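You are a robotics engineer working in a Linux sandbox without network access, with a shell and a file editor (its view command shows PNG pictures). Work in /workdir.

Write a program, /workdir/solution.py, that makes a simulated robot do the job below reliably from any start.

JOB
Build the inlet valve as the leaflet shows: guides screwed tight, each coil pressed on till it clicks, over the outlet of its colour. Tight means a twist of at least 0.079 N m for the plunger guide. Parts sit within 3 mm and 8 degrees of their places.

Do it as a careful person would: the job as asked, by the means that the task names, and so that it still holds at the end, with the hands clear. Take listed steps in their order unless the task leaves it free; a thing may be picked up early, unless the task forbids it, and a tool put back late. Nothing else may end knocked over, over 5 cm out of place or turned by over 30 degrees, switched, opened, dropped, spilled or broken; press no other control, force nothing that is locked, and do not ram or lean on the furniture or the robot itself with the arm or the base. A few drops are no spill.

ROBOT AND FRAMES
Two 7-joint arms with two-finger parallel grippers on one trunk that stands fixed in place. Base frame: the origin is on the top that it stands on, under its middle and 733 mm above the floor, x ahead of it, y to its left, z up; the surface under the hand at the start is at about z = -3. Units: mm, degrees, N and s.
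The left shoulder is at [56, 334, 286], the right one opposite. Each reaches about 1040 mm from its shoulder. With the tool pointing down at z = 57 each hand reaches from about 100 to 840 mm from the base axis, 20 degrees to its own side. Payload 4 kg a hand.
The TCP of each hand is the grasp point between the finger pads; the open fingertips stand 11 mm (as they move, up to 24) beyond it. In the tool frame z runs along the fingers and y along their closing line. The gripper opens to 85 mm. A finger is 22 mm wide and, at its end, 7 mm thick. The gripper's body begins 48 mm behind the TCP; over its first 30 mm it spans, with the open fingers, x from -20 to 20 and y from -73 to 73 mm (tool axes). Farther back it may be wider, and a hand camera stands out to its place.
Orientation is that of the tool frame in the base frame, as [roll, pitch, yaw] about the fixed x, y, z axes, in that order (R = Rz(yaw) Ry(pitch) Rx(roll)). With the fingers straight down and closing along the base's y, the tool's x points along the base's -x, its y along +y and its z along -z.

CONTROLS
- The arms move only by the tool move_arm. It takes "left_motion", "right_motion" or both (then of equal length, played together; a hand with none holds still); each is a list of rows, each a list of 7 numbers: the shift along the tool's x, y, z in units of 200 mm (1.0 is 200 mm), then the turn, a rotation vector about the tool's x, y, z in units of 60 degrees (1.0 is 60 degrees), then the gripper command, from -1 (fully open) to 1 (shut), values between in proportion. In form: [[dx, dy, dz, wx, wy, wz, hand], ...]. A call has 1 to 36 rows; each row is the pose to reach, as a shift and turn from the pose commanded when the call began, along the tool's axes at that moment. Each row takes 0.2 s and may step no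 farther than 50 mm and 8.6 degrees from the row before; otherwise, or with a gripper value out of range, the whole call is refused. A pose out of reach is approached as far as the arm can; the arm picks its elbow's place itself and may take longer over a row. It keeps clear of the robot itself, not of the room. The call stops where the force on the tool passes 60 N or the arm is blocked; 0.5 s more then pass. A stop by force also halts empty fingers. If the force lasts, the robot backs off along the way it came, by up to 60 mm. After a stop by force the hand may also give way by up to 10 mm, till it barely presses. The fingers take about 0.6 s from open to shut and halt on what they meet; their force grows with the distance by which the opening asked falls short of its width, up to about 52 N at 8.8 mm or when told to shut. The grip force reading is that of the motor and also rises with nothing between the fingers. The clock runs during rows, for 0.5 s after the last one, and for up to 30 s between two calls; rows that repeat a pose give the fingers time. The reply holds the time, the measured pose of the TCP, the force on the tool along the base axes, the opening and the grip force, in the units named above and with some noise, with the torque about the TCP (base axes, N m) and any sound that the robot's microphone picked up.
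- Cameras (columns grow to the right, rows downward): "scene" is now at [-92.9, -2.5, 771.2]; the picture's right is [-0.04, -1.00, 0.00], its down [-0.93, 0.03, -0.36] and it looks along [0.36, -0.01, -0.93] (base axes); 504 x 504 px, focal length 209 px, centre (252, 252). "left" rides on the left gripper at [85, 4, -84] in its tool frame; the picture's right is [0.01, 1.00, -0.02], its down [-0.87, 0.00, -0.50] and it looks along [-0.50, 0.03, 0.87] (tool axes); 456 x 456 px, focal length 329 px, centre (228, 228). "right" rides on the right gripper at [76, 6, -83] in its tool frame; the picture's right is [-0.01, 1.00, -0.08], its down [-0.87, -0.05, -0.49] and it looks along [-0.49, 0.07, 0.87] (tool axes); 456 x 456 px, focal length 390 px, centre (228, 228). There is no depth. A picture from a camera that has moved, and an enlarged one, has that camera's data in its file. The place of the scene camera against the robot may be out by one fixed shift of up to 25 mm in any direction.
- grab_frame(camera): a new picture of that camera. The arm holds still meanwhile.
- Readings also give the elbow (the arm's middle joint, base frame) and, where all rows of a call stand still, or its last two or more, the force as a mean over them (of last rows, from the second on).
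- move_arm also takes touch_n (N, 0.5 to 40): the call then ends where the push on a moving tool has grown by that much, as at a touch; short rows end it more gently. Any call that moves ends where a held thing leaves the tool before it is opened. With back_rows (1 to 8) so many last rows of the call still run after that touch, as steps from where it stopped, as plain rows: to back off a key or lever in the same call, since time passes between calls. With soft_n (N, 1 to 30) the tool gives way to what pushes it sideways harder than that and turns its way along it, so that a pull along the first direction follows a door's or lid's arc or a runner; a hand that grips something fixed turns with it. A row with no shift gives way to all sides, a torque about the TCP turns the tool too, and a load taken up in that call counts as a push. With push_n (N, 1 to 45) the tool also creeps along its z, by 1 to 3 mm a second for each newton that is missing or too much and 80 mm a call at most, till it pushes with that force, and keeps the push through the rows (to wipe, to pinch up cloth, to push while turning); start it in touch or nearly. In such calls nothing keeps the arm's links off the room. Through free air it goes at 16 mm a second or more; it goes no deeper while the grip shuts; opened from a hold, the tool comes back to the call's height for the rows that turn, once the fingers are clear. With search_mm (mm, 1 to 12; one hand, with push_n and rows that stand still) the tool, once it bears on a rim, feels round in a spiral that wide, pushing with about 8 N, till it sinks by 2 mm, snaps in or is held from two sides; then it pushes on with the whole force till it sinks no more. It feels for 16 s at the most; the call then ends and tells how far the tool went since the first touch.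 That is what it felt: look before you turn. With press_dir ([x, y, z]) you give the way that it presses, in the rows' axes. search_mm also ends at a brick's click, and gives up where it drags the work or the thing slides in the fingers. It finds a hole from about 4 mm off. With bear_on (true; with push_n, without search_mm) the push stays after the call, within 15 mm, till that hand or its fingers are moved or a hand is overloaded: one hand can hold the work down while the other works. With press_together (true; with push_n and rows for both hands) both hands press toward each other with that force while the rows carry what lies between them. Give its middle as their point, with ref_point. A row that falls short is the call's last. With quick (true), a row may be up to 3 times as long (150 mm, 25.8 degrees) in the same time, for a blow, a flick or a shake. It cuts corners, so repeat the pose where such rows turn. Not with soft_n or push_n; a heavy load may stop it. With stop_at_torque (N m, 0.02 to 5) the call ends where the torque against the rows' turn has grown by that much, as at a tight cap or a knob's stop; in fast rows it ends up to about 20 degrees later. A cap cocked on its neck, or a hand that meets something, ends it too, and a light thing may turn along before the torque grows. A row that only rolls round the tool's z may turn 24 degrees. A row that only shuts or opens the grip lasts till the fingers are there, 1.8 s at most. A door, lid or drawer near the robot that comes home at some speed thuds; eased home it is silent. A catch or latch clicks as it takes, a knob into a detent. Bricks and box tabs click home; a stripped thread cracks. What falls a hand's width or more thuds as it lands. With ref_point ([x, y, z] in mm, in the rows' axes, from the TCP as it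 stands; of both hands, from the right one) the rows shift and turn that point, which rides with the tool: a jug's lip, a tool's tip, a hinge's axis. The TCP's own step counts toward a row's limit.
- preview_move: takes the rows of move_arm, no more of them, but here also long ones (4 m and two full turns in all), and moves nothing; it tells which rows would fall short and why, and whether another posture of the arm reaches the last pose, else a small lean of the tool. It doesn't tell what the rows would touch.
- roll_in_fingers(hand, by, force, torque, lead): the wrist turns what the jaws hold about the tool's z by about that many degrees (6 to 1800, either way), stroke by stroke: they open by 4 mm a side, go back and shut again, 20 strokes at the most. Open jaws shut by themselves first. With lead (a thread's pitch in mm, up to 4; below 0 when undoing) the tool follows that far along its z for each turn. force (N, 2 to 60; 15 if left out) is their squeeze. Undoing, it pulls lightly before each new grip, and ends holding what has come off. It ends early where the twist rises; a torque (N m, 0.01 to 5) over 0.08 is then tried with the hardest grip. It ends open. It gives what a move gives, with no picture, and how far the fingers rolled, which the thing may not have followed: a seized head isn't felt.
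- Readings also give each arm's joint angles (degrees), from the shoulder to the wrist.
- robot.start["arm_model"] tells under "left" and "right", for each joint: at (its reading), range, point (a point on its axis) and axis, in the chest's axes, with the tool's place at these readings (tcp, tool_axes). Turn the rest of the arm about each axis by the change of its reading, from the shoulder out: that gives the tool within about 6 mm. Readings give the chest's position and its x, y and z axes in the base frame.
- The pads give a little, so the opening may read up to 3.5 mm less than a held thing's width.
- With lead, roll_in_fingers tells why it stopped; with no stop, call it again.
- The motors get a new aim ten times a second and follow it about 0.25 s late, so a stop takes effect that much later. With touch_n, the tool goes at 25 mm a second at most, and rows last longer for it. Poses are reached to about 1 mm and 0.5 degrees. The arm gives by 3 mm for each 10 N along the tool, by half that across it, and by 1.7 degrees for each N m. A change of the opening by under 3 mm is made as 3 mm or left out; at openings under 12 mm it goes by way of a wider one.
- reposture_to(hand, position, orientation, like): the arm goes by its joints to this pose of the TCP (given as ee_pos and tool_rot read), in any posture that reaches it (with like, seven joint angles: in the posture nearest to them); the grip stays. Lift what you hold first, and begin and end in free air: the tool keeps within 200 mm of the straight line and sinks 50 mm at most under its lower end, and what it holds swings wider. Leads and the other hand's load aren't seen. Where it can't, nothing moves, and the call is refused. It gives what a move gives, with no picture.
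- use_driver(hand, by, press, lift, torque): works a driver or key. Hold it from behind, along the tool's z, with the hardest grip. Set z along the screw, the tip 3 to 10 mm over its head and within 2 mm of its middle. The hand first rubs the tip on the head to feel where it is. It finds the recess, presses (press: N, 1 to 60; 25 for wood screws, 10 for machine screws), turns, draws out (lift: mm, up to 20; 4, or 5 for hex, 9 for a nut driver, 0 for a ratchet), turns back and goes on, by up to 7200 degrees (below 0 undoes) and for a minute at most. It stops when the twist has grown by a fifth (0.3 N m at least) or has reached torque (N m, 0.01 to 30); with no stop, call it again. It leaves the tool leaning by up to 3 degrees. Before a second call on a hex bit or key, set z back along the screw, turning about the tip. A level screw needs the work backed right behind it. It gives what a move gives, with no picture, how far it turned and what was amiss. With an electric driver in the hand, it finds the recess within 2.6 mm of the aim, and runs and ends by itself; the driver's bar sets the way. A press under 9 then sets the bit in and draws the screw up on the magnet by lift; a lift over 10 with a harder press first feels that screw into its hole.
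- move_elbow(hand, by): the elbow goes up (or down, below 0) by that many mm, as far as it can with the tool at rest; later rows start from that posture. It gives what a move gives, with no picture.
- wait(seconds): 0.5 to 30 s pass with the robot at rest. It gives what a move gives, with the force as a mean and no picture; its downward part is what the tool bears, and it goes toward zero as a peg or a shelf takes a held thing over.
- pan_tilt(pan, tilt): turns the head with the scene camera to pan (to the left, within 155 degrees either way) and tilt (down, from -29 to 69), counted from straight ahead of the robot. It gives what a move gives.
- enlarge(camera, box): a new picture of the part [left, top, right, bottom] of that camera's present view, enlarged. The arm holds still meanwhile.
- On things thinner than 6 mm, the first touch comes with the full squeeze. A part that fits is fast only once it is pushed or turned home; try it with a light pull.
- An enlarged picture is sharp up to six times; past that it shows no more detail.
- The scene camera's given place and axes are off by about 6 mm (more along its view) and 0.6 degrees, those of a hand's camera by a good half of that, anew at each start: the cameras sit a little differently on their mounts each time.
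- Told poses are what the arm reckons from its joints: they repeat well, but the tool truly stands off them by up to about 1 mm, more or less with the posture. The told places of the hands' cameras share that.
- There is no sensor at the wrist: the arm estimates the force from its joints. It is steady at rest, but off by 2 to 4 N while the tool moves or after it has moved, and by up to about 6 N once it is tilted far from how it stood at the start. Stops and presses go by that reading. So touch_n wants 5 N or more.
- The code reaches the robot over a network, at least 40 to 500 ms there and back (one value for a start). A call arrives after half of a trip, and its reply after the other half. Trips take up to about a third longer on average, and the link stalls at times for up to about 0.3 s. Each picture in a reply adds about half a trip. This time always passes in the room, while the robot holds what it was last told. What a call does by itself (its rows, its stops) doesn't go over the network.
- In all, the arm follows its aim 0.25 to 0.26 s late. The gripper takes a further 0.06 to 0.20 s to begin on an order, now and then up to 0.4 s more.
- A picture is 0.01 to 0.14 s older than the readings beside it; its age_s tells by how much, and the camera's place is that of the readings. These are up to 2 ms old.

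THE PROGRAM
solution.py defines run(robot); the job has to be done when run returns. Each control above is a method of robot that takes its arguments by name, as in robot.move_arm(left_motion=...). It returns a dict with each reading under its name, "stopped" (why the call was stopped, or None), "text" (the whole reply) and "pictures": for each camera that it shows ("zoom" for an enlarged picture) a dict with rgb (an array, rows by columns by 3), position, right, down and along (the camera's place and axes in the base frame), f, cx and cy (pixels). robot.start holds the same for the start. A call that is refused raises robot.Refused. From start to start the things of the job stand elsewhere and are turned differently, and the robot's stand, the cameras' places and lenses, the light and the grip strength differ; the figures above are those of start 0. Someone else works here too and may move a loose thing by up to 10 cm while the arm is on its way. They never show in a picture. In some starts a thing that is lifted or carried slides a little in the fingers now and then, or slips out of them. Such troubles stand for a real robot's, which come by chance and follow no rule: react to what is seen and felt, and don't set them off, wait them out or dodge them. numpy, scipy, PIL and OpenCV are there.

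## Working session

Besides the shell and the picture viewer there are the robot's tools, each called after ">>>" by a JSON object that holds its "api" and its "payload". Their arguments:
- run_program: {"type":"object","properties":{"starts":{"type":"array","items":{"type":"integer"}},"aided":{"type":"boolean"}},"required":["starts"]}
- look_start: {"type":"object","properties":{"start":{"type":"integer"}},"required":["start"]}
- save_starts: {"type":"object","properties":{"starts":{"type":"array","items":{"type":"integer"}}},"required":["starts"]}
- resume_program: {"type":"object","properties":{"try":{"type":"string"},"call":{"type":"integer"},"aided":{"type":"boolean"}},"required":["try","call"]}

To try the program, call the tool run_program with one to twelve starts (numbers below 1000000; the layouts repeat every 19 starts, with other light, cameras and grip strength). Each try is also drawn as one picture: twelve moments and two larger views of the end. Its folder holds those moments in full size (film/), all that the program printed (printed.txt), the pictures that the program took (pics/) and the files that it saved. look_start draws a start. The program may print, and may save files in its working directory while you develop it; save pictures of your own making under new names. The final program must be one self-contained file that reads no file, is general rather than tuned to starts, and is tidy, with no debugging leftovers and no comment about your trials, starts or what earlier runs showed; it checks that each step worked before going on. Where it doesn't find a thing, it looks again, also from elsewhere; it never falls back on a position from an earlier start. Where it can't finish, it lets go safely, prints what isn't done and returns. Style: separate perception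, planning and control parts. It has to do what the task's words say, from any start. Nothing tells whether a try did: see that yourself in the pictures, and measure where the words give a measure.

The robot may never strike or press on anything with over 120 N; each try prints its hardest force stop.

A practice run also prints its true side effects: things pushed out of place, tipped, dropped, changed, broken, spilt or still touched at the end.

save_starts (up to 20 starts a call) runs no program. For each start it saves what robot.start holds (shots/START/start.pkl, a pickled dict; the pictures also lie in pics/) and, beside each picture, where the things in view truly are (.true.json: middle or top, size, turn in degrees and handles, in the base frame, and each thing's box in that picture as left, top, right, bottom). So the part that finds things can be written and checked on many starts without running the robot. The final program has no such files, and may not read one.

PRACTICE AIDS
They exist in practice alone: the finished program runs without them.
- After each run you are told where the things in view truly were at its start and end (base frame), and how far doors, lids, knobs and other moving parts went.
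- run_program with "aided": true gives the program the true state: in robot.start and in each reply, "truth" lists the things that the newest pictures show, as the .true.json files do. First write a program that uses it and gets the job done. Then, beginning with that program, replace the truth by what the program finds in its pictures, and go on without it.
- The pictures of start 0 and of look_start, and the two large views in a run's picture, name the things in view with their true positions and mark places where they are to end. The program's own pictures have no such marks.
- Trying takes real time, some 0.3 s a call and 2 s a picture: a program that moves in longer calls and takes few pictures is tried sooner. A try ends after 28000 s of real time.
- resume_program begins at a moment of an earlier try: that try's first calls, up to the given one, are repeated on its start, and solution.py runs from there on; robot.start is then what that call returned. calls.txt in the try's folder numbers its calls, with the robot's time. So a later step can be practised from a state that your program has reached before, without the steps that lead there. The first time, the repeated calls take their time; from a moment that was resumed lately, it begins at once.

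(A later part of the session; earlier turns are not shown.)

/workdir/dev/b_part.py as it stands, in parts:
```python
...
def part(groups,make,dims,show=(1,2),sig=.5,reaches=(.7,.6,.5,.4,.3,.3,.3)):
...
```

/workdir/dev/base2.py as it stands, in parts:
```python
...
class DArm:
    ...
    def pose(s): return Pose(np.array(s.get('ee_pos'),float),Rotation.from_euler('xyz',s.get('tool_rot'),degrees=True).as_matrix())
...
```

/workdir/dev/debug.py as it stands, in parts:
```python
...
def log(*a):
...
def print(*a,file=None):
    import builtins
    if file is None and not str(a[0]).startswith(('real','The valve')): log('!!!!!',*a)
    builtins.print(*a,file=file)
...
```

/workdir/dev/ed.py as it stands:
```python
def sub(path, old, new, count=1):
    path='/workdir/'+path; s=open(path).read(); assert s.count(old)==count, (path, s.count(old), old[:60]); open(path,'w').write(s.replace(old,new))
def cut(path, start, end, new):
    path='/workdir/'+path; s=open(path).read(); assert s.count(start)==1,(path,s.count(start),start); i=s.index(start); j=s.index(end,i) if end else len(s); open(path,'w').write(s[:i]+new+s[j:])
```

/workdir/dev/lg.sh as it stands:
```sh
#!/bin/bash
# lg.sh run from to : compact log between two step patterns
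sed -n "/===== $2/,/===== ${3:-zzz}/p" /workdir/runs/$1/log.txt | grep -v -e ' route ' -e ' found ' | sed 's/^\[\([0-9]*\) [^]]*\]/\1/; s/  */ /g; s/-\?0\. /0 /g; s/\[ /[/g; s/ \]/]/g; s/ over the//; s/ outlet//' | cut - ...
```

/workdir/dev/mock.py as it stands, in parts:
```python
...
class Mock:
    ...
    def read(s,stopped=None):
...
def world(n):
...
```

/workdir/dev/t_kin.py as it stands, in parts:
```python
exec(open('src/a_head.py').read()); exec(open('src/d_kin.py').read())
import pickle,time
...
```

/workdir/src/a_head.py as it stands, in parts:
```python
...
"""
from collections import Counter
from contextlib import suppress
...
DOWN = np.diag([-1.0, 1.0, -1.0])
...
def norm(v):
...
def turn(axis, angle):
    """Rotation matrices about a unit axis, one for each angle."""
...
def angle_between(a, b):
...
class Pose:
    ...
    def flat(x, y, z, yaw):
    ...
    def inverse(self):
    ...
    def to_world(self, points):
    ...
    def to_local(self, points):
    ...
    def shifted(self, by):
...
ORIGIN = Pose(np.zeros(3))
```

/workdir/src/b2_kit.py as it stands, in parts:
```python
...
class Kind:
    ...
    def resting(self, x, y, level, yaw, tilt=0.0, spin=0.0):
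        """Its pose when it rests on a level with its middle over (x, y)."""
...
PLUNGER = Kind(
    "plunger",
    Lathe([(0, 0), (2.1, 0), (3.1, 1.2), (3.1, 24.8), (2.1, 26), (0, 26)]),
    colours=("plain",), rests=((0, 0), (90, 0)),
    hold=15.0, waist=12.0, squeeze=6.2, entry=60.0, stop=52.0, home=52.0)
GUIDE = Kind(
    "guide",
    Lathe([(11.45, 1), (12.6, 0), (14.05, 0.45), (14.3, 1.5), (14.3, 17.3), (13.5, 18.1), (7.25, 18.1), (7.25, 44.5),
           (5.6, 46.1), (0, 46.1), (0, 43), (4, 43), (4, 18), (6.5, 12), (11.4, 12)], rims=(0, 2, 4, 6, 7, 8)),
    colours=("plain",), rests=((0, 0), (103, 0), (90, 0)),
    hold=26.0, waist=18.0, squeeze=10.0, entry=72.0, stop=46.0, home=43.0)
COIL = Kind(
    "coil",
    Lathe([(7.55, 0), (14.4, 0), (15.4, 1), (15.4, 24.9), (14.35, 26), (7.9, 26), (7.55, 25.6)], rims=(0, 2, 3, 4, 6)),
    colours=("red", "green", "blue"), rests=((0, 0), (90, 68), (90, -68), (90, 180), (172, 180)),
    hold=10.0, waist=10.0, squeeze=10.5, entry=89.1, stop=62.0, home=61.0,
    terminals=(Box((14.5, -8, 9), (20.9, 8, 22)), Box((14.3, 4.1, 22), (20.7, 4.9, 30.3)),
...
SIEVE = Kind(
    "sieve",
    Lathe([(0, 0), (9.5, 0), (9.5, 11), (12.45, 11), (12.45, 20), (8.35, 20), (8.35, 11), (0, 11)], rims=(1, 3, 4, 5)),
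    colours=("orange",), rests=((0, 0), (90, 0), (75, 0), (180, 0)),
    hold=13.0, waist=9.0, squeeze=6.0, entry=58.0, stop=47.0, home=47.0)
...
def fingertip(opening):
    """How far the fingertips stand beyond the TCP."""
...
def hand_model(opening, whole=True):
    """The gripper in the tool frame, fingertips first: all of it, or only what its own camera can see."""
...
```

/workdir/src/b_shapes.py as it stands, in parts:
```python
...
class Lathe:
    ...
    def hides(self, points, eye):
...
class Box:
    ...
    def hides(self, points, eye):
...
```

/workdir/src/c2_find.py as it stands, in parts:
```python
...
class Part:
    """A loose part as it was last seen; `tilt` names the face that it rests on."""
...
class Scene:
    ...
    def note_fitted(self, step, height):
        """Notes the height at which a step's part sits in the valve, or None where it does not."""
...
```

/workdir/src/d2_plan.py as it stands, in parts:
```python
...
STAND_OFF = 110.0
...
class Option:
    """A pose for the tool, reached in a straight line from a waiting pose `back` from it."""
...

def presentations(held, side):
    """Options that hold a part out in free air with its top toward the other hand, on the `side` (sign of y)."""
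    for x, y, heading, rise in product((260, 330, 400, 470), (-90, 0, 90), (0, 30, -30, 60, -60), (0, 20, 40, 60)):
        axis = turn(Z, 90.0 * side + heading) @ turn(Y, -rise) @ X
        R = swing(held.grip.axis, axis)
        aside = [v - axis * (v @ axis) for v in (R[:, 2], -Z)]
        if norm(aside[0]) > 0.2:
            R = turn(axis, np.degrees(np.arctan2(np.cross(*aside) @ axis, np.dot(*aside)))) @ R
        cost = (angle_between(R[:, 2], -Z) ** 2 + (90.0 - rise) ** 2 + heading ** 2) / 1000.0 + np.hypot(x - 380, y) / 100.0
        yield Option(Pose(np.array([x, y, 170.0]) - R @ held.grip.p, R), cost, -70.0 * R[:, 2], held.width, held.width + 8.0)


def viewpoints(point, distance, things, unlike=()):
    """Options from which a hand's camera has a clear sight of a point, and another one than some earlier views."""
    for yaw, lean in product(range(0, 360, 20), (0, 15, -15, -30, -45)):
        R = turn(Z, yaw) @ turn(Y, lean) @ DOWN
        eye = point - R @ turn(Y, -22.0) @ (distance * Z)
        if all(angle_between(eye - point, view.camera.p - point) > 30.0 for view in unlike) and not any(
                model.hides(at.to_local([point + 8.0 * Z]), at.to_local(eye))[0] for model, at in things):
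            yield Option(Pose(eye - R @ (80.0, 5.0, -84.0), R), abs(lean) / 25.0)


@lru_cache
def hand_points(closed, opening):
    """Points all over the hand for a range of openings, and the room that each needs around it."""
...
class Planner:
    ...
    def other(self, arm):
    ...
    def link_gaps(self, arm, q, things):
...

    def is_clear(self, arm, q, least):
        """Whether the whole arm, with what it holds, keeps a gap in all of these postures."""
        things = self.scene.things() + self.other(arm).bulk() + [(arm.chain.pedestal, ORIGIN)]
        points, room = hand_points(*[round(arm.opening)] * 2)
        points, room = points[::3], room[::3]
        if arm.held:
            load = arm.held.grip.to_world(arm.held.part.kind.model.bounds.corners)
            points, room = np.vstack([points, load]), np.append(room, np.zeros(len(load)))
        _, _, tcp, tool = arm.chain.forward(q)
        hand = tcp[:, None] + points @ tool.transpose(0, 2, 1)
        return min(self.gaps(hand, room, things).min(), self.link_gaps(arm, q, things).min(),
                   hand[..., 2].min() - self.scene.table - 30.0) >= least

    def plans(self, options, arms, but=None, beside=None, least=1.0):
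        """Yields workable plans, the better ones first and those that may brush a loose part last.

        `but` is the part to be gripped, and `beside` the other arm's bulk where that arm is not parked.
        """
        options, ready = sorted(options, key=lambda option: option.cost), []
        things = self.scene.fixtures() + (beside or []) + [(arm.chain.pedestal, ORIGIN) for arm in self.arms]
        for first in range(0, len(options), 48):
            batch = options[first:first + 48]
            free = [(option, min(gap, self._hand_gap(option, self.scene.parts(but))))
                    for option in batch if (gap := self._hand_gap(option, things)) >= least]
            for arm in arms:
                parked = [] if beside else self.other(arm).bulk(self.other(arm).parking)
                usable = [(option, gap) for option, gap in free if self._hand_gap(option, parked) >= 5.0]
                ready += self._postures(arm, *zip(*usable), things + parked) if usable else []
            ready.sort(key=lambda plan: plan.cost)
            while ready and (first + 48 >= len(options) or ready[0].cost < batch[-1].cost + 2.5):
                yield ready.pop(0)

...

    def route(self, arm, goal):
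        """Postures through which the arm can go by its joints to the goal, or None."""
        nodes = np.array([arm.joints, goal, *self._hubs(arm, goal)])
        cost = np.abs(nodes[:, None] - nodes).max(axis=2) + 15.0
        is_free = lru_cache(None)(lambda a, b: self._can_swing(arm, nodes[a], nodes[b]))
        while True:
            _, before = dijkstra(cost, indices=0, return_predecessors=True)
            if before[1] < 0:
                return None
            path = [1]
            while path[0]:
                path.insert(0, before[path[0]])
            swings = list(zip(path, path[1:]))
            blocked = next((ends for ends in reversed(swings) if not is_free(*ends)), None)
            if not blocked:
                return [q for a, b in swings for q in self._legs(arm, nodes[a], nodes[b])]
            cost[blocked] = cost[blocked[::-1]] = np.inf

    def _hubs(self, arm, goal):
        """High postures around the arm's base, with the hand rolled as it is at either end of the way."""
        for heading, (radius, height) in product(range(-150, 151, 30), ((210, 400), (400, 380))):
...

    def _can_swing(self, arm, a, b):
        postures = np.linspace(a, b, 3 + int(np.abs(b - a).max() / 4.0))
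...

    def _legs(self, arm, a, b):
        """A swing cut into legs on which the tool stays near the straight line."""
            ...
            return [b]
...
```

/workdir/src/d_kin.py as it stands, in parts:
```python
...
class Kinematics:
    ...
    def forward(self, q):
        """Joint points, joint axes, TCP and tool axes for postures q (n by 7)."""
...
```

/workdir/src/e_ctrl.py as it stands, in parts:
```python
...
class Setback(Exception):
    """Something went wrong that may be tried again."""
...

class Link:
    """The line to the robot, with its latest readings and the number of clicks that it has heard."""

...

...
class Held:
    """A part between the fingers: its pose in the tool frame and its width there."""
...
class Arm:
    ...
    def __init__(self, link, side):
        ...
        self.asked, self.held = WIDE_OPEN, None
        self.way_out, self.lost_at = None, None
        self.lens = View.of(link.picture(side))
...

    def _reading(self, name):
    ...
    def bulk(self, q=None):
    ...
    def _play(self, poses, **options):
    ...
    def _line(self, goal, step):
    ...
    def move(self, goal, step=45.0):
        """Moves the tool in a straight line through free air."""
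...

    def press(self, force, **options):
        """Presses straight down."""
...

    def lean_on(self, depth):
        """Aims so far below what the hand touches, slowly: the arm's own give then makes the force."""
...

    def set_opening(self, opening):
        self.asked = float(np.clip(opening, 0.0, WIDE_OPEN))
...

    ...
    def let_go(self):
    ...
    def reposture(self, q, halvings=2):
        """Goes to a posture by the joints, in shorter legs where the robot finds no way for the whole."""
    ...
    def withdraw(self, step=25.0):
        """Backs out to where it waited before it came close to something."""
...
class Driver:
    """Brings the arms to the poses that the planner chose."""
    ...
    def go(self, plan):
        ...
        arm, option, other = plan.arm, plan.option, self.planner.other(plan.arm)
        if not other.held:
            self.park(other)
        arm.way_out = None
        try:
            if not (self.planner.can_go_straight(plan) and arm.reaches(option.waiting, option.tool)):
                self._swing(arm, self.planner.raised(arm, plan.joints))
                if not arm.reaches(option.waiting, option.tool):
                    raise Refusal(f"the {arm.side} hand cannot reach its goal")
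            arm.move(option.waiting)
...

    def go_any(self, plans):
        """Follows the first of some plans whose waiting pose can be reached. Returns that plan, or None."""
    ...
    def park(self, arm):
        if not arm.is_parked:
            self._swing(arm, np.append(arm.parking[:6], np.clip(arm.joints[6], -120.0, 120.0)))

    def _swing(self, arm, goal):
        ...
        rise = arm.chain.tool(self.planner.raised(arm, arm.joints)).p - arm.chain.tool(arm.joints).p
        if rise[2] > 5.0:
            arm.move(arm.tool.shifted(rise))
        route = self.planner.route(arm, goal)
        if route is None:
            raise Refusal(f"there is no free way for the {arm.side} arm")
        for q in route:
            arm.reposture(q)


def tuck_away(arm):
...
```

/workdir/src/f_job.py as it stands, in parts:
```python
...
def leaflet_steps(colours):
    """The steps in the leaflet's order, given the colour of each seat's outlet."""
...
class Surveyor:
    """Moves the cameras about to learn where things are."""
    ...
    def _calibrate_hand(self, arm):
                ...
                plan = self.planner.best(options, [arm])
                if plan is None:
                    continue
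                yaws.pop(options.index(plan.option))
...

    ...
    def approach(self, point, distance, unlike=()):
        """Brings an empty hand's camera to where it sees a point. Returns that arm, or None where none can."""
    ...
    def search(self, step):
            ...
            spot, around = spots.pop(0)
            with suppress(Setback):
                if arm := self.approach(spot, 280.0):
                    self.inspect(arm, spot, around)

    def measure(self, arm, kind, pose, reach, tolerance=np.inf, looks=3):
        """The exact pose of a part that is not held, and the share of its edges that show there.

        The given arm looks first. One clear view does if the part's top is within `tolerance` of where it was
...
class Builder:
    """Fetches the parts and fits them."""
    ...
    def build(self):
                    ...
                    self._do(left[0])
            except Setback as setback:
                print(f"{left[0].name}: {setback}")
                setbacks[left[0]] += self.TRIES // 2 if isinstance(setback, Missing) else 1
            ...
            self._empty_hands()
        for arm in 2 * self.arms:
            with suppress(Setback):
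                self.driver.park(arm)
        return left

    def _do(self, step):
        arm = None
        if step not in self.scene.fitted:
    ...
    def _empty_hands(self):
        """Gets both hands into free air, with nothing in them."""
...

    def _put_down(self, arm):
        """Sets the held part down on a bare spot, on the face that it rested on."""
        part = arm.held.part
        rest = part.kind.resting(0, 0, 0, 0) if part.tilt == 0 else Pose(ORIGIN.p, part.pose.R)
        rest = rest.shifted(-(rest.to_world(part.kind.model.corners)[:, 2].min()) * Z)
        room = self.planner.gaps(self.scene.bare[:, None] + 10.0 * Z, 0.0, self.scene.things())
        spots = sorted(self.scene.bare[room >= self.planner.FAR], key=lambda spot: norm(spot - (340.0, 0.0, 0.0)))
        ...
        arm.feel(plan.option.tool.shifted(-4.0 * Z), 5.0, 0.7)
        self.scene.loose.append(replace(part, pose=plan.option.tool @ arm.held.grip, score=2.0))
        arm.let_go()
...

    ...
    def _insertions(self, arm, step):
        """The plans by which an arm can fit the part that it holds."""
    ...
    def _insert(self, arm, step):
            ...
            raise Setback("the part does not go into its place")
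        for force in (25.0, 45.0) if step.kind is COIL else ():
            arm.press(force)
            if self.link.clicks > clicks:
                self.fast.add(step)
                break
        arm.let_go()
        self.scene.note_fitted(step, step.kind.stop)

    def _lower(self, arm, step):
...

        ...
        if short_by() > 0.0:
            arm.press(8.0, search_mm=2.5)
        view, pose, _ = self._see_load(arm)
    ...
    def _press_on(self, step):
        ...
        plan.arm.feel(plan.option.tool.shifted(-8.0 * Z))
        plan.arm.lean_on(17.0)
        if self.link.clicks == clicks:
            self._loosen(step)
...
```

```bash
cd /workdir; cp -r src old/src_032; cat > /tmp/e1.py <<'EOF'
exec(open('dev/ed.py').read())
P='src/d2_plan.py'
cut(P,'    def is_clear(self, arm, q, least):','    def plans(self','''    def clearance(self, arm, q):
        """The gap that the whole arm, with what it holds, keeps in each of these postures."""
        things = self.scene.things() + self.other(arm).bulk() + [(arm.chain.pedestal, ORIGIN)]
        points, room = hand_points(*[round(arm.opening)] * 2)
        points, room = points[::3], room[::3]
        if arm.held:
            load = arm.held.grip.to_world(arm.held.part.kind.model.bounds.corners)
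            points, room = np.vstack([points, load]), np.append(room, np.zeros(len(load)))
        _, _, tcp, tool = arm.chain.forward(q)
        hand = tcp[:, None] + points @ tool.transpose(0, 2, 1)
        over_table = hand[..., 2].min(axis=1) - self.scene.table - 30.0
        return np.min([self.gaps(hand, room, things), self.link_gaps(arm, q, things), over_table], axis=0)

    def is_clear(self, arm, q, least):
        return self.clearance(arm, q).min() >= least

''')
cut(P,'    def route(self, arm, goal):','    def _hubs(','''    def route(self, arm, goal):
        """Postures through which the arm can go by its joints to the goal, or None."""
        nodes = np.array([arm.joints, goal, *arm.trail, *self._hubs(arm, goal)])
        cost, checked = np.abs(nodes[:, None] - nodes).max(axis=2) + 15.0, set()
        while True:
            _, before = dijkstra(cost, indices=0, return_predecessors=True)
            if before[1] < 0:
                return None
            path = [1]
            while path[0]:
                path.insert(0, before[path[0]])
            swings = list(zip(path, path[1:]))
            if checked.issuperset(swings):
                return [q for a, b in swings for q in self._legs(arm, nodes[a], nodes[b])]
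            a, b = next(ends for ends in reversed(swings) if ends not in checked)
            cost[a, b] = cost[b, a] = cost[a, b] + self._tightness(arm, nodes[a], nodes[b])
            checked |= {(a, b), (b, a)}

''')
cut(P,'    def _can_swing(self, arm, a, b):','    def _legs(','''    def _tightness(self, arm, a, b):
        """What a swing costs for passing close to things: nothing, much, or infinitely much."""
        gaps = self.clearance(arm, np.linspace(a, b, 3 + int(np.abs(b - a).max() / 4.0)))
        edge = 1 + len(gaps) // 6
        if gaps.min() >= 3.0 and gaps[edge:-edge].min() >= 12.0:
            return 0.0
        return 1000.0 if gaps.min() >= min(5.0, gaps[0] - 1.0, gaps[-1] - 1.0) else np.inf

''')
E='src/e_ctrl.py'
sub(E,"self.way_out, self.lost_at = None, None","self.way_out, self.lost_at, self.trail = None, None, deque(maxlen=5)")
sub('src/a_head.py',"import Counter","import Counter, deque")
cut(E,'    def press(self, force, **options):','    def set_opening(','''    def feel_round(self, force, width):
        """Presses down lightly and circles until what the hand holds sinks in."""
        self._play([self.tool] * 5, push_n=force, press_dir=(self.tool.R.T @ -Z).tolist(), search_mm=width)

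    def press_until_click(self, most):
        """Aims ever deeper into what it touches, so that the arm's give makes a growing force, and eases off again."""
        clicks, depth, stopped = self.link.clicks, 0.0, None
        while self.link.clicks == clicks and self._reading("wrist_force")[2] < most and depth < 36.0 and not stopped:
            rows = self._line(self.tool.shifted(-3.0 * Z), 0.75)
            depth, stopped = depth + 3.0, self._play(rows + 2 * rows[-1:])
        self._play(self._line(self.tool.shifted((depth + 8.0) * Z), 5.0))

''')
sub(E,'''        if not other.held:
            self.park(other)
        arm.way_out = None
        try:''','''        if not other.held:
            try:
                self.park(other)
            except Refusal:
                self.park(arm)
                self.park(other)
        arm.way_out = None
        try:''')
sub(E,'''        if rise[2] > 5.0:
            arm.move(arm.tool.shifted(rise))
        route''','''        if rise[2] > 5.0:
            arm.trail.append(arm.joints)
            arm.move(arm.tool.shifted(rise))
        route''')
sub(E,'''        for q in route:
            arm.reposture(q)
''','''        for q in route:
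            arm.reposture(q)
            arm.trail.append(arm.joints)
''')
J='src/f_job.py'
sub(J,'''        for force in (25.0, 45.0) if step.kind is COIL else ():
            arm.press(force)
            if self.link.clicks > clicks:
                self.fast.add(step)
                break
        arm.let_go()''','''        if step.kind is COIL and self.link.clicks > clicks:
            self.fast.add(step)
        arm.let_go()''')
sub(J,"arm.press(8.0, search_mm=2.5)","arm.feel_round(8.0, 2.5)")
sub(J,'''        plan.arm.lean_on(17.0)
''','''        plan.arm.press_until_click(53.0)
        plan.arm.set_opening(COIL.width + 8.0)
''')
EOF
python3 /tmp/e1.py; python3 dev/build.py; cat dev/t_grasp.py; cat dev/env.py
```

```text
2250 lines
undefined {'setback', 'refusal'} unused set() long 10
exec(open('/workdir/dev/mock.py').read())
for n in map(int,sys.argv[1:]):
    S,P,arms,R=world(95+n); out=[]
    for p in S.loose:
        t=time.time(); pl=P.best(grasps(p),arms,but=p); t=time.time()-t
        if pl is None or pl.cost>3.5:
            out.append('%s(%d,%d) %s %.1fs'%(p.kind.name[0],*p.middle[:2],'NONE' if pl is None else '%s %.1f/%.1f gap %.1f'%(pl.arm.side[0],pl.option.cost,pl.cost,P._hand_gap(pl.option,S.fixtures()+[(a.chain.pedestal,ORIGIN) for a in arms])),t))
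    print(n,*out,sep=' | ',flush=True)
import os
for _f in ('a_head','b_shapes','b2_kit','c_core','c2_find','d_kin','d2_plan','e_ctrl','f_job'):
    _p=f'/workdir/src/{_f}.py'
    if os.path.exists(_p): exec(compile(open(_p).read(),_p,'exec'))
import pickle,time,glob,sys,json
np.set_printoptions(suppress=True,precision=2,linewidth=200)
def draw(view,items,k=1,gamma=0.8,sp=3):
    im=cv2.resize((255*(np.clip(view.rgb,0,255)/255)**gamma).astype(np.uint8),None,fx=k,fy=k,interpolation=cv2.INTER_CUBIC if k>1 else cv2.INTER_AREA)[...,::-1].copy()
    for m,pose in items:
        _,px,_=view.outline(m,pose,max(0.8,sp/k/view.pixels_per_mm(pose.p)))
        for u,v in (px+.5)*k-.5:
            if abs(u)<5000 and abs(v)<5000: cv2.circle(im,(int(round(u*8)),int(round(v*8))),5,(0,255,0),-1,cv2.LINE_AA,3)
    return im
def sheet(ims,cols,out='/workdir/dev/m.png'):
    h=max(i.shape[0] for i in ims); w=max(i.shape[1] for i in ims)
    ims=[cv2.copyMakeBorder(i,0,h-i.shape[0],0,w-i.shape[1],0) for i in ims]
    while len(ims)%cols: ims.append(ims[0]*0)
    cv2.imwrite(out,np.vstack([np.hstack(ims[i:i+cols]) for i in range(0,len(ims),cols)]))
def label(im,t,at=(4,16)): cv2.putText(im,str(t),at,0,.55,(0,255,255),1); return im
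def mosaic(n):
    m=pickle.load(open(f'/workdir/data/m{n}.pkl','rb')); v=View.of(m); v.m=m
    v.table=float(np.mean([t['foot_top_z'][0] for t in m['truth'] if 'coil' in t['name']])); return v
def fake_start(m): return {'arm_model':m['arm_model'],'chest position':[-0.1,-0.1,285.9],'chest axes':np.eye(3).tolist()}
def robot_cover(m):
    out=[(MAST,ORIGIN)]
    for s,y in zip(SIDES,(1,-1)):
        K=Kinematics(fake_start(m),s); sws=np.array([0,15,-15,30,-30,45,-45]*2); n=len(sws)
        q,ok=K.solve(np.tile([80,y*660,380.],(n,1)),np.tile(turn(Z,-90*y)@DOWN,(n,1,1)),sws)
        out.append((K.bulk(q[ok][0]),ORIGIN))
    return out
def tmid(t):
    c=np.array(t['centre'],float)
    if 'coil' in t['name']: c[:2]-=3*turn(Z,t['yaw']+90)[:2,0]
    return c
def tkind(t): return ([k for k in KINDS if t["name"].endswith(k.name)]+[None])[0]
def named(n):
    if isinstance(n,tuple): return hand_model(n[1],n[2])
    for k in KINDS:
        if k.name==n: return k.model
    return globals().get(n) or (MANIFOLD if n=='manifold' else None)
def load(f):
    d=pickle.load(open(f if f.endswith('pkl') else f+'.pkl','rb')); vs=[]
    for v in d['views']:
        rgb=v['rgb'] if np.ndim(v['rgb'])==3 else cv2.imdecode(v['rgb'],1)
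        w=View(rgb,Pose(*v['cam']),v['f'],v['centre'],[(named(n),Pose(p,R)) for n,p,R in v['cover'] if named(n)]); w.told=Pose(*v['told']); vs.append(w)
    d['views']=vs
    if 'items' in d: d['items']=[(named(n),Pose(p,R)) for n,p,R in d['items']]
    for k in ('guess','tool'):
        if k in d: d[k]=Pose(*d[k])
    return d
```

```bash
cd /workdir; cat > /tmp/e2.py <<'EOF'
exec(open('dev/ed.py').read())
sub('src/e_ctrl.py','''        if not arm.is_parked:
            self._swing(''','''        if not arm.is_parked:
            arm.withdraw()
            self._swing(''')
EOF
python3 /tmp/e2.py; cat > dev/t_help.py <<'EOF'
exec(open('/workdir/dev/mock.py').read())
for n in map(int,sys.argv[1:]):
    out=[]
    for ai in (0,1):
      for si in (3,5,10,12):
        S,P,arms,R=world(95+n); steps=leaflet_steps(('red','green','blue')); st=steps[si]
        for s in steps[:si]: S.note_fitted(s,s.kind.home)
        sv=Surveyor.__new__(Surveyor); sv.link,sv.arms,sv.scene,sv.planner,sv.driver=arms[0].link,arms,S,P,Driver(P)
        B=Builder(sv,steps); A=arms[ai]; k=st.kind
        R.grip[A.side]=k.width; A.set_opening(k.width-k.squeeze)
        A.held=Held(Part(k,'plain',ORIGIN,0,1),Pose((fingertip(k.width)+k.hold)*Z,DOWN),k.width)
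        pl=B.driver.go_any(B._insertions(A,st))
        if not pl: out.append('noins'); continue
        A.move(pl.option.tool.shifted((k.entry+18-k.home)*Z))
        cam=A.tool@Pose(np.array([80,5,-84.])); v=type('V',(),dict(camera=cam))
        t=time.time(); r0=R.rep; H=sv.approach(A.load.p,200.,[v])
        if not H: out.append('NONE%.0fs'%(time.time()-t)); continue
        r1=R.rep
        try: B.driver.park(H); out.append('%d/%d'%(r1-r0,R.rep-r1))
        except Setback as e: out.append('STUCK')
    print(n,*out,flush=True)
EOF
(timeout 560 python3 dev/t_help.py 0 2 4 6 8 10 12 14 16 18 > /tmp/h1 2>&1 &  timeout 560 python3 dev/t_help.py 7 1 3 5 9 11 13 15 17 > /tmp/h2 2>&1; wait); cat /tmp/h1 /tmp/h2; nproc
```

```text
0 NONE0s 2/2 2/2 NONE0s NONE1s NONE0s 2/2 NONE1s
2 3/3 4/5 2/2 3/3 NONE0s NONE0s 2/2 NONE0s
4 2/2 3/3 2/2 3/3 NONE3s 3/3 3/2 3/3
6 2/2 2/2 3/3 2/2 2/2 2/2 2/2 2/2
8 2/2 3/3 2/2 3/2 4/3 3/3 2/2 3/3
10 3/3 4/4 2/2 3/3 NONE1s NONE0s 2/2 NONE1s
12 NONE0s NONE0s 3/2 NONE0s NONE0s NONE0s 2/2 NONE1s
14 2/2 2/2 2/2 2/2 3/2 3/2 3/2 3/3
16 2/2 2/2 2/2 2/2 3/3 3/3 2/2 3/3
18 3/3 3/3 2/2 3/3 4/4 2/2 2/2 3/3
7 2/2 3/3 3/2 2/2 2/2 2/2 2/2 NONE0s
1 NONE0s NONE0s 2/2 NONE1s 3/3 3/2 2/2 3/3
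3 NONE0s 2/2 3/2 NONE0s 3/3 2/2 2/2 3/3
5 2/2 3/3 2/2 3/3 NONE1s NONE0s 2/2 NONE0s
9 NONE0s 3/3 2/2 NONE0s 4/4 3/3 3/3 3/3
11 2/2 2/2 2/2 3/2 3/2 2/2 2/2 2/2
13 2/2 2/2 2/2 2/2 3/2 3/3 3/3 NONE0s
15 NONE0s 3/3 2/2 NONE1s 2/2 3/2 2/2 NONE0s
17 3/2 3/2 3/2 NONE0s 2/2 2/2 2/2 2/2
2
```

```bash
cd /workdir; cat > /tmp/e3.py <<'EOF'
exec(open('dev/ed.py').read())
cut('src/d2_plan.py','    for yaw, lean in product(range(0, 360, 20), (0, 15, -15, -30, -45)):','@lru_cache\ndef hand_points','''    for yaw, lean, farther in product(range(0, 360, 20), (0, 15, -15, -30, -45, -60), (1.0, 1.35)):
        R = turn(Z, yaw) @ turn(Y, lean) @ DOWN
        eye = point - R @ turn(Y, -22.0) @ (farther * distance * Z)
        if all(angle_between(eye - point, view.camera.p - point) > 30.0 for view in unlike) and not any(
                model.hides(at.to_local([point + 8.0 * Z]), at.to_local(eye))[0] for model, at in things):
            yield Option(Pose(eye - R @ (80.0, 5.0, -84.0), R), abs(lean) / 25.0 + 10.0 * (farther - 1.0))


''')
EOF
python3 /tmp/e3.py; python3 - <<'EOF'
exec(open('/workdir/dev/env.py').read())
for lean in (30,15,0,-15,-30,-45,-60):
    R=turn(Y,lean)@DOWN; print(lean, angle_between(R@turn(Y,-22.)@Z,-Z))
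EOF
(timeout 560 python3 dev/t_help.py 0 2 10 12 17 > /tmp/h1 2>&1 &  timeout 560 python3 dev/t_help.py 1 3 5 9 15 > /tmp/h2 2>&1; wait); cat /tmp/h1 /tmp/h2
```

```text
30 7.999999999999981
15 6.9999999999999725
0 21.999999999999996
-15 36.99999999999999
-30 51.99999999999999
-45 66.99999999999999
-60 81.99999999999999
0 2/2 0/2 2/2 0/2 0/2 2/2 2/2 0/2
2 3/3 4/5 2/2 3/3 2/2 2/2 2/2 2/2
10 3/3 4/4 2/2 3/3 2/2 2/2 2/2 2/2
12 2/2 2/2 3/2 2/2 0/2 2/2 2/2 0/2
17 3/2 3/2 3/2 2/2 2/2 2/2 2/2 2/2
1 2/2 0/2 2/2 0/2 3/3 3/2 2/2 2/2
3 3/3 3/3 3/2 3/3 3/3 2/2 2/2 2/2
5 2/2 3/3 2/2 2/2 0/2 2/2 2/2 0/2
9 2/2 2/2 2/2 2/2 0/2 3/3 3/3 3/3
15 2/2 0/2 2/2 2/2 2/2 3/2 2/2 2/2
```

```bash
cd /workdir; cat > /tmp/e4.py <<'EOF'
exec(open('dev/ed.py').read())
J='src/f_job.py'
cut(J,'    def _put_down(self, arm):','        if plan is None:\n            raise Setback("there is no spot','''    def _put_down(self, arm):
        """Sets the held part down on a bare spot."""
        room = self.planner.gaps(self.scene.bare[:, None] + 10.0 * Z, 0.0, self.scene.things())
        spots = sorted(self.scene.bare[room >= self.planner.FAR], key=lambda spot: norm(spot - (340.0, 0.0, 0.0)))
        plan = self.driver.go_any(self.planner.plans(set_downs(arm.held, spots[:12]), [arm]))
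''')
sub(J,"self.scene.loose.append(replace(part, pose=plan.option.tool @ arm.held.grip, score=2.0))","self.scene.loose.append(replace(arm.held.part, pose=plan.option.tool @ arm.held.grip, score=2.0))")
sub('src/d2_plan.py','def presentations(held, side):','''def set_downs(held, spots):
    """Options that set a held part on one of some spots: on the face that it rested on, or else just as it hangs."""
    part, hand = held.part, hand_model(round(held.width)).corners
    rests = (part.pose.R if part.tilt else ORIGIN.R, 0.0), (DOWN @ held.grip.R, 10.0)
    for (R, cost), spot, yaw in product(rests, spots, range(0, 360, 30)):
        tool = Pose.flat(*spot, yaw) @ Pose(-(part.kind.model.corners @ R[2]).min() * Z, R) @ held.grip.inverse()
        fall = max(0.0, spot[2] + 1.0 - tool.to_world(hand)[:, 2].min())
        if fall < 12.0:
            yield Option(tool.shifted(fall * Z), cost + fall, STAND_OFF * Z, held.width, held.width + 8.0)


def presentations(held, side):''')
sub('src/e_ctrl.py','''class Link:''','''# A fit to a picture that shows nothing of use can fail in its arithmetic; that is a setback like any other.
SETBACKS = (Setback, ArithmeticError, LookupError, ValueError, cv2.error)


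class Link:''')
sub(J,'''            except Setback as setback:
                print(f"{left''','''            except SETBACKS as setback:
                print(f"{left''')
sub(J,'''        with suppress(Setback):
            self._empty_hands()
        for arm in 2 * self.arms:
            with suppress(Setback):
                self.driver.park(arm)
        return left
''','''        for arm in 2 * self.arms:
            with suppress(*SETBACKS):
                self._empty_hands()
            with suppress(*SETBACKS):
                self.driver.park(arm)
        return left
''')
sub(J,'''    except Setback as setback:
        print(f"Not done: the whole''','''    except SETBACKS as setback:
        print(f"Not done: the whole''')
sub('dev/debug.py',"log('!!!!!',*a)","log('!!!!!',*a,traceback.format_exc() if sys.exc_info()[0] and not isinstance(sys.exc_info()[1],Setback) else '')")
EOF
python3 /tmp/e4.py; python3 dev/build.py; cat > dev/t_down.py <<'EOF'
exec(open('/workdir/dev/mock.py').read())
for n,k,tilt,g in ((0,SIEVE,0,DOWN),(3,PLUNGER,90,turn(Y,90)),(5,GUIDE,103,turn(Y,70)),(7,COIL,0,turn(Y,50)@DOWN)):
    S,P,arms,R=world(95+n); steps=leaflet_steps(('red','green','blue'))
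    sv=Surveyor.__new__(Surveyor); sv.link,sv.arms,sv.scene,sv.planner,sv.driver=arms[0].link,arms,S,P,Driver(P)
    B=Builder(sv,steps); A=arms[0]
    R.grip[A.side]=k.width; A.set_opening(k.width-k.squeeze)
    A.held=Held(Part(k,'plain',k.resting(0,0,0,30,tilt),tilt,1),Pose((fingertip(k.width)-2)*Z-g@Z*k.length/2,g),k.width)
    t=time.time(); B._put_down(A); p=S.loose[-1]; print(k.name,p.middle,angle_between(p.pose.axis,Z),S.table,time.time()-t)
EOF
python3 dev/t_down.py
```

```text
2262 lines
undefined {'setback', 'refusal'} unused set() long 10
sieve [270.  45.   7.] 0.0 -3.0 0.43663787841796875
plunger [456.5   33.74  -0.9 ] 90.00000000000001 -4.0 0.4422183036804199
guide [280.83  26.24   5.15] 110.00000000000001 -9.0 0.4350886344909668
coil [409.98 143.62  10.51] 50.0 -9.0 0.68247389793396
```

>>> {"api": "run_program", "payload": {"starts": [10,11,12,13,14,15], "aided": true}}

```text
start 10: the program ran to its end; ended at 1122 s after 637 calls; force stops 0; side effects: none; picture: runs/035_start10/film.png
truly, at the start (base frame, mm): steel plunger middle [399.0, 245.0, 13.0], turned -105.0 degrees; valve diaphragm middle [470.0, 101.0, 3.0], turned -141.0 degrees; steel plunger middle [392.0, 180.0, 13.0], turned -102.0 degrees; valve diaphragm middle [483.0, -28.0, 3.0], turned -100.0 degrees; steel plunger middle [383.0, 136.0, 13.0], turned -102.0 degrees; inlet sieve middle [416.0, -160.0, 6.0], turned 167.0 degrees; plunger guide middle [569.0, 203.0, 8.0], turned -17.0 degrees; red valve coil middle [475.0, -202.0, 9.0], turned 119.0 degrees; plunger guide middle [204.0, 246.0, 8.0], turned -118.0 degrees; blue valve coil middle [467.0, -90.0, 9.0], turned -125.0 degrees; plunger guide middle [398.0, -204.0, 8.0], turned -34.0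 degrees; green valve coil middle [292.0, -288.0, 9.0], turned 42.0 degrees; inlet valve leaflet middle [672.0, -135.0, 129.0], turned -100.0 degrees
truly, at the end (base frame, mm): inlet sieve middle [400.0, -61.0, 53.0], turned 170.0 degrees; plunger guide middle [355.0, 1.0, 62.0], turned 170.0 degrees; red valve coil middle [358.0, 1.0, 70.0], turned -101.0 degrees; plunger guide middle [345.0, -50.0, 62.0], turned -177.0 degrees; blue valve coil middle [348.0, -50.0, 70.0], turned -102.0 degrees; plunger guide middle [334.0, -101.0, 62.0], turned 155.0 degrees; green valve coil middle [337.0, -101.0, 70.0], turned -102.0 degrees
The valve is built.
real 835 s

start 11: the program ran to its end; ended at 1122 s after 571 calls; force stops 0; side effects: none; picture: runs/035_start11/film.png
truly, at the start (base frame, mm): valve diaphragm middle [417.0, 159.0, 6.0], turned -171.0 degrees; inlet sieve middle [132.0, -224.0, 9.0], turned -110.0 degrees; plunger guide middle [412.0, 19.0, 11.0], turned -150.0 degrees; red valve coil middle [72.0, -66.0, 12.0], turned -140.0 degrees; plunger guide middle [190.0, 334.0, 11.0], turned 62.0 degrees; blue valve coil middle [310.0, 129.0, 12.0], turned 127.0 degrees; plunger guide middle [339.0, 314.0, 11.0], turned 91.0 degrees; green valve coil middle [250.0, -249.0, 12.0], turned 49.0 degrees; inlet valve leaflet middle [586.0, -51.0, 132.0], turned -85.0 degrees
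truly, at the end (base frame, mm): inlet sieve middle [321.0, -15.0, 56.0], turned -63.0 degrees; plunger guide middle [264.0, -16.0, 65.0], turned 138.0 degrees; red valve coil middle [266.0, 36.0, 73.0], turned -88.0 degrees; plunger guide middle [266.0, -68.0, 65.0], turned 139.0 degrees; blue valve coil middle [267.0, -16.0, 73.0], turned -89.0 degrees; plunger guide middle [263.0, 36.0, 65.0], turned -116.0 degrees; green valve coil middle [269.0, -68.0, 73.0], turned -88.0 degrees
The valve is built.
real 802 s

start 12: the program ran to its end; ended at 2756 s after 1300 calls; force stops 0; side effects: none; picture: runs/035_start12/film.png
truly, at the start (base frame, mm): steel plunger middle [294.0, 237.0, 13.0], turned -99.0 degrees; inlet sieve middle [180.0, 177.0, 6.0], turned 81.0 degrees; plunger guide middle [58.0, 172.0, 8.0], turned 163.0 degrees; red valve coil middle [230.0, -136.0, 9.0], turned 168.0 degrees; plunger guide middle [370.0, 310.0, 8.0], turned 141.0 degrees; blue valve coil middle [130.0, -279.0, 9.0], turned 169.0 degrees; plunger guide middle [181.0, 22.0, 8.0], turned 64.0 degrees; green valve coil middle [320.0, -104.0, 9.0], turned 75.0 degrees; inlet valve leaflet middle [557.0, -122.0, 129.0], turned -92.0 degrees
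truly, at the end (base frame, mm): inlet sieve middle [180.0, 177.0, 6.0], turned 81.0 degrees; plunger guide middle [266.0, 49.0, 62.0], turned -128.0 degrees; red valve coil middle [276.0, 100.0, 70.0], turned -99.0 degrees; plunger guide middle [273.0, 101.0, 62.0], turned 168.0 degrees; blue valve coil middle [445.0, -231.0, 13.0], turned 90.0 degrees; plunger guide middle [258.0, -2.0, 62.0], turned 175.0 degrees; green valve coil middle [320.0, -104.0, 9.0], turned 75.0 degrees
diaphragm over the green outlet: the diaphragm is no longer where it was seen
coil over the blue outlet: the grip on the coil failed
coil over the blue outlet: the coil slipped out of the fingers
coil over the blue outlet: no coil was found
dev limit
real 1846 s

start 13: the program ran to its end; ended at 1728 s after 911 calls; force stops 0; side effects: none; picture: runs/035_start13/film.png
truly, at the start (base frame, mm): valve diaphragm middle [337.0, 1.0, -2.0], turned 151.0 degrees; valve diaphragm middle [364.0, 130.0, -2.0], turned -84.0 degrees; inlet sieve middle [93.0, 239.0, 1.0], turned -119.0 degrees; plunger guide middle [173.0, 219.0, 3.0], turned 155.0 degrees; red valve coil middle [267.0, -211.0, 4.0], turned 129.0 degrees; plunger guide middle [246.0, 351.0, 3.0], turned 58.0 degrees; blue valve coil middle [113.0, -142.0, 4.0], turned 142.0 degrees; plunger guide middle [324.0, 259.0, 3.0], turned -60.0 degrees; green valve coil middle [149.0, 52.0, 4.0], turned -155.0 degrees; inlet valve leaflet middle [527.0, -95.0, 124.0], turned -80.0 degrees
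truly, at the end (base frame, mm): inlet sieve middle [287.0, -62.0, 48.0], turned 150.0 degrees; plunger guide middle [230.0, -113.0, 57.0], turned -134.0 degrees; red valve coil middle [234.0, -9.0, 65.0], turned -91.0 degrees; plunger guide middle [231.0, -61.0, 57.0], turned -133.0 degrees; blue valve coil middle [234.0, -61.0, 65.0], turned -91.0 degrees; plunger guide middle [231.0, -9.0, 57.0], turned -180.0 degrees; green valve coil middle [233.0, -113.0, 65.0], turned -91.0 degrees
The valve is built.
real 1260 s

start 14: the program ran to its end; ended at 1096 s after 618 calls; force stops 0; side effects: none; picture: runs/035_start14/film.png
truly, at the start (base frame, mm): valve diaphragm middle [375.0, 96.0, 7.0], turned -52.0 degrees; inlet sieve middle [400.0, -271.0, 10.0], turned -131.0 degrees; plunger guide middle [434.0, -16.0, 12.0], turned -48.0 degrees; red valve coil middle [392.0, -141.0, 13.0], turned -2.0 degrees; plunger guide middle [103.0, 94.0, 12.0], turned 4.0 degrees; blue valve coil middle [192.0, 13.0, 13.0], turned 123.0 degrees; plunger guide middle [102.0, 244.0, 12.0], turned 148.0 degrees; green valve coil middle [268.0, -404.0, 13.0], turned 85.0 degrees; inlet valve leaflet middle [593.0, 155.0, 132.0], turned -71.0 degrees
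truly, at the end (base frame, mm): inlet sieve middle [360.0, 13.0, 57.0], turned -119.0 degrees; plunger guide middle [305.0, 1.0, 66.0], turned -90.0 degrees; red valve coil middle [297.0, 53.0, 74.0], turned -78.0 degrees; plunger guide middle [294.0, 52.0, 66.0], turned -119.0 degrees; blue valve coil middle [308.0, 2.0, 74.0], turned -78.0 degrees; plunger guide middle [316.0, -49.0, 66.0], turned 121.0 degrees; green valve coil middle [319.0, -49.0, 74.0], turned -78.0 degrees
The valve is built.
real 818 s

start 15: the program ran to its end; ended at 1282 s after 608 calls; force stops 0; side effects: none; picture: runs/035_start15/film.png
truly, at the start (base frame, mm): valve diaphragm middle [421.0, 4.0, -3.0], turned 87.0 degrees; valve diaphragm middle [449.0, 50.0, -3.0], turned 1.0 degrees; inlet sieve middle [330.0, -206.0, 0.0], turned 159.0 degrees; plunger guide middle [249.0, 110.0, 2.0], turned 1.0 degrees; red valve coil middle [384.0, -189.0, 3.0], turned -33.0 degrees; plunger guide middle [213.0, -30.0, 2.0], turned 22.0 degrees; blue valve coil middle [268.0, -174.0, 3.0], turned 11.0 degrees; plunger guide middle [443.0, 163.0, 2.0], turned 49.0 degrees; green valve coil middle [158.0, -81.0, 3.0], turned 150.0 degrees; inlet valve leaflet middle [631.0, 61.0, 123.0], turned -84.0 degrees
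truly, at the end (base frame, mm): inlet sieve middle [385.0, 1.0, 47.0], turned -160.0 degrees; plunger guide middle [330.0, -8.0, 56.0], turned -120.0 degrees; red valve coil middle [324.0, 43.0, 64.0], turned -79.0 degrees; plunger guide middle [340.0, -59.0, 56.0], turned -106.0 degrees; blue valve coil middle [333.0, -8.0, 64.0], turned -80.0 degrees; plunger guide middle [321.0, 43.0, 56.0], turned 176.0 degrees; green valve coil middle [343.0, -59.0, 64.0], turned -79.0 degrees
The valve is built.
real 909 s
```

```bash
cd /workdir; W=210 bash dev/lg.sh 035_start12 "coil over the blue" | head -48; grep -n " found " runs/035_start12/log.txt | sed -n '14,30p' | cut -c1-220
```

```text
499 ===== coil blue
499 go left [138. -270 34.] tilt 15 yaw -135 cost 5.9/6.4 open 44.8 q [74 41 2 80 -18 53 -108]
504 rest coil 0.56 d [-0.3 -0.8 0] rot [-0.5 0.2 -12.7] ERR [0.4 0 0.2] tilt 0/1 d085_rest
504 go left [170 -270 106.] tilt 30 yaw -180 cost 1.2/1.5 open 85.0 q [66 60 0 52 -28 82 -59]
507 rest coil 0.49 d [-0.2 -0.3 0] rot [-0.1 -0.2 2.5] ERR [0.5 0.6 0.2] tilt 0/0 d086_rest
507 two coil 0.54 d [0.2 -0.1 0.4] rot [-0.4 0.8 -1.5] ERR [0.6 0.4 0.6] tilt 0/1 d087_two
507 go left [120 -238. 106.] tilt 30 yaw -80 cost 1.2/2.6 open 85.0 q [85 34 0 111 29 6 146]
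515 rest coil 0.54 d [-0.4 -0.4 0] rot [0.3 0.1 -3.] ERR [0.2 0.4 0.2] tilt 0/0 d088_rest
515 two coil 0.55 d [0 -0.4 -0.2] rot [-0.6 0.6 -0.9] ERR [0.3 0 0] tilt 0/1 d089_two
515 go left [142. -279. 33.] tilt 15 yaw 167 cost 7.8/9.4 open 44.8 q [73 57 1 47 -14 83 -58]
523 last coil 0.49 d [-0.1 0.4 0] rot [0.2 -0.6 -13.5] ERR [0.3 0.5 0.2] tilt 0/0 d090_last
526 let go o 36.0 at [-85.62 -341.63 -0.01]
527 !!!!! coil blue: the grip on the coil failed 
528 ===== coil blue
528 go left [142. -278. 33.] tilt 15 yaw 167 cost 7.8/8.1 open 44.8 q [73 57 1 48 -14 83 -58]
533 rest coil 0.74 d [0.2 -0.4 0] rot [0 0.1 2.9] ERR [0.5 0.5 0.2] tilt 0/0 d092_rest
533 go left [136. -266. 34.] tilt 15 yaw -117 cost 5.2/6.1 open 44.8 q [77 38 2 87 -16 45 -128]
538 last coil 0.70 d [-0.1 -0.1 0] rot [0.3 0 -0.4] ERR [0.3 0.5 0.2] tilt 0/0 d093_last
541 took left coil o 30.8 gf 74.0 grip [1.18 -0.18 13.93]
543 go left [258. 53. 94.] tilt 15 yaw -23 cost 0.0/5.7 open 38.8 q [49 9 -16 128 22 35 121]
545 reposture_to l [171.5, -209.7, 230.5] F [-0.7, 0.2, 1.9] o 20.0 stopped (left hand): the held thing left the tool; the commanded pose is now the measured one {'heard': 'thud'} []
545 !!!!! coil blue: the coil slipped out of the fingers 
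562 ===== coil blue
575 go right [322. 270 172.] tilt 0 yaw 140 cost 0.0/1.1 open 85.0 q [66 55 0 44 0 81 -106]
582 go left [665. 671. 106.] tilt 45 yaw -20 cost 1.8/2.2 open 85.0 q [-46 54 0 77 -62 47 -70]
590 go left [660 626. 139.] tilt 30 yaw 0 cost 1.2/1.4 open 85.0 q [-34 42 0 85 -32 31 -122]
593 go left [453. -212. 187.] tilt 0 yaw -140 cost 0.0/0.6 open 85.0 q [54 58 0 35 0 87 -94]
599 go left [445. -232. 22.] tilt 0 yaw 0 cost 9.0/12.5 open 41.0 q [55 62 0 37 0 82 125]
605 rest coil 0.26 d [-0.1 -0.5 0] rot [0.3 -0.4 -5.2] ERR [-3.5 -0.9 -1.7] tilt 58/172 d101_rest
605 go right [433. -230 91.] tilt 0 yaw -160 cost 0.0/0.8 open 85.0 q [15 29 0 115 0 36 5]
614 rest coil 0.16 d [0.4 1.1 0] rot [-0.6 -0.1 -1.1] ERR [-2.9 0.7 -1.7] tilt 58/172 d102_rest
614 two coil 0.27 d [-4.4 -1.6 -10.9] rot [2. 0.6 -2.2] ERR [-5.5 -1.7 -12.7] tilt 58/159 d103_two
614 go right [431. -221. 90.] tilt 15 yaw -60 cost 0.6/1.0 open 85.0 q [28 29 0 118 27 35 70]
617 rest coil 0.16 d [1.2 0 0] rot [-2.7 0.6 20.2] ERR [-2.1 -0.5 -1.8] tilt 58/172 d104_rest
617 two coil 0.17 d [-1.9 1.4 1.9] rot [1. -0.6 -1.4] ERR [-2.6 -3.2 0.1] tilt 58/148 d105_two
633 go right [325. 278. 172.] tilt 0 yaw 160 cost 0.0/1.1 open 85.0 q [66 57 0 40 0 83 -86]
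639 go left [658. 622. 106.] tilt 45 yaw 0 cost 1.8/3.0 open 85.0 q [-38 45 0 100 -97 26 -54]
648 go left [665. 664. 139.] tilt 30 yaw -20 cost 1.2/1.6 open 85.0 q [-40 50 0 68 -34 51 -101]
651 go right [422. -654. 175.] tilt 0 yaw 40 cost 0.0/0.4 open 85.0 q [-42 31 0 90 0 59 -98]
657 go left [634. 668. 139.] tilt 30 yaw -20 cost 1.2/1.6 open 85.0 q [-43 48 0 73 -35 50 -96]
662 go right [454. -659. 175.] tilt 0 yaw 40 cost 0.0/0.4 open 85.0 q [-40 34 0 84 0 62 -100]
668 go left [642. 635. 162.] tilt 15 yaw 0 cost 0.6/1.0 open 85.0 q [-31 45 0 68 -9 55 -144]
673 go left [226. -348. 172.] tilt 15 yaw -140 cost 0.6/1.4 open 85.0 q [70 57 0 40 -14 78 -107]
680 go left [382. 58. 172.] tilt 0 yaw -160 cost 0.0/0.4 open 85.0 q [40 24 0 103 0 53 -60]
683 go left [115. 41. 172.] tilt 0 yaw 160 cost 0.0/0.3 open 85.0 q [79 9 0 125 0 46 -59]
686 go left [70 41. 172.] tilt 0 yaw 160 cost 0.0/0.2 open 85.0 q [88 9 0 126 0 46 -68]
689 go left [458. -66. 172.] tilt 0 yaw -120 cost 0.0/0.3 open 85.0 q [45 40 0 73 0 67 -105]
692 go left [70 -40 172.] tilt 0 yaw -180 cost 0.0/0.3 open 85.0 q [88 18 0 112 0 49 -88]
252:[503 1093s/760] found cb(131,-275)0.72 d084_find
268:[532 1160s/808] found cb(131,-273)0.76 d091_find
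278:[562 1197s/850] found cg(322,-105)0.95 p/90(799,627)0.45 p/90(767,631)0.45 s(179,177)1.05 cb/172(437,-230)0.51 p/90(432,-633)0.42 p/90(737,635)0.44 d/103(470,-640)0.48 p/90(454,-645)0.43 p/90(711,639)0.47 p(176,-396)
280:[575 1197s/870] found cg(322,-105)0.95 p/90(799,627)0.45 p/90(769,630)0.44 s(179,177)1.04 cb/172(436,-231)0.51 p/90(437,-634)0.43 p/90(739,635)0.45 p/90(469,-639)0.49 p/90(711,639)0.49 p(173,-394)0.38 d095_find
283:[582 1236s/881] found  d096_find
286:[590 1257s/891] found  d097_find
288:[593 1260s/893] found  d098_find
291:[599 1270s/900] found cb/90(445,-232)0.72 d099_find
294:[604 1288s/911] found cb/172(441,-231)0.66 d100_find
305:[633 1332s/959] found cg(322,-105)0.95 p/90(799,627)0.45 p/90(769,631)0.44 s(179,177)1.05 cb/172(436,-231)0.51 p/90(437,-634)0.43 p/90(738,635)0.44 p/90(469,-639)0.49 p/90(711,639)0.48 p(175,-396)0.37 d106_find
308:[639 1359s/971] found  d107_find
312:[648 1387s/984] found s/75(749,617)0.42 d108_find
314:[651 1390s/987] found  d109_find
317:[657 1402s/993] found  d110_find
320:[662 1413s/1000] found  d111_find
323:[668 1425s/1006] found  d112_find
326:[673 1436s/1013] found  d113_find
```

```bash
cd /workdir; python3 dev/show.py 035_start12 4 1 085 090 092 101 102 104; cat dev/show.py | head -20; python3 - <<'EOF'
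import pickle
d=pickle.load(open('/workdir/runs/035_start12/d101_rest.pkl','rb'))
print([t for t in d['truth'] if 'blue' in t['name']])
EOF
```

```text
"""show.py run cols k [-n] nums...: last view of each dump with (or -n without) overlay"""
exec(open('/workdir/dev/env.py').read())
run,cols,k=sys.argv[1],int(sys.argv[2]),float(sys.argv[3]); ims=[]; ov=True; allv=False
for a in sys.argv[4:]:
    if a=='-n': ov=False; continue
    if a=='-o': ov=True; continue
    if a=='-a': allv=not allv; continue
    if '_' in a: run=a; continue
    f=glob.glob(f'/workdir/runs/{run}/d{int(a):03d}_*.pkl')[0]; d=load(f)
    for v in (d['views'] if allv else d['views'][-1:]):
        kk=k*456/v.size[0]
        ims.append(label(draw(v,d.get('items',[]) if ov else [],kk,gamma=0.6,sp=6),os.path.basename(f)[:-4]))
sheet(ims,cols)
[{'name': 'blue valve coil', 'centre': [445.0, -231.0, 13.0], 'size': [30.0, 36.0, 26.0], 'yaw': 90.0, 'tilt': 58, 'foot_top_z': [-9.0, 35.0]}]
```

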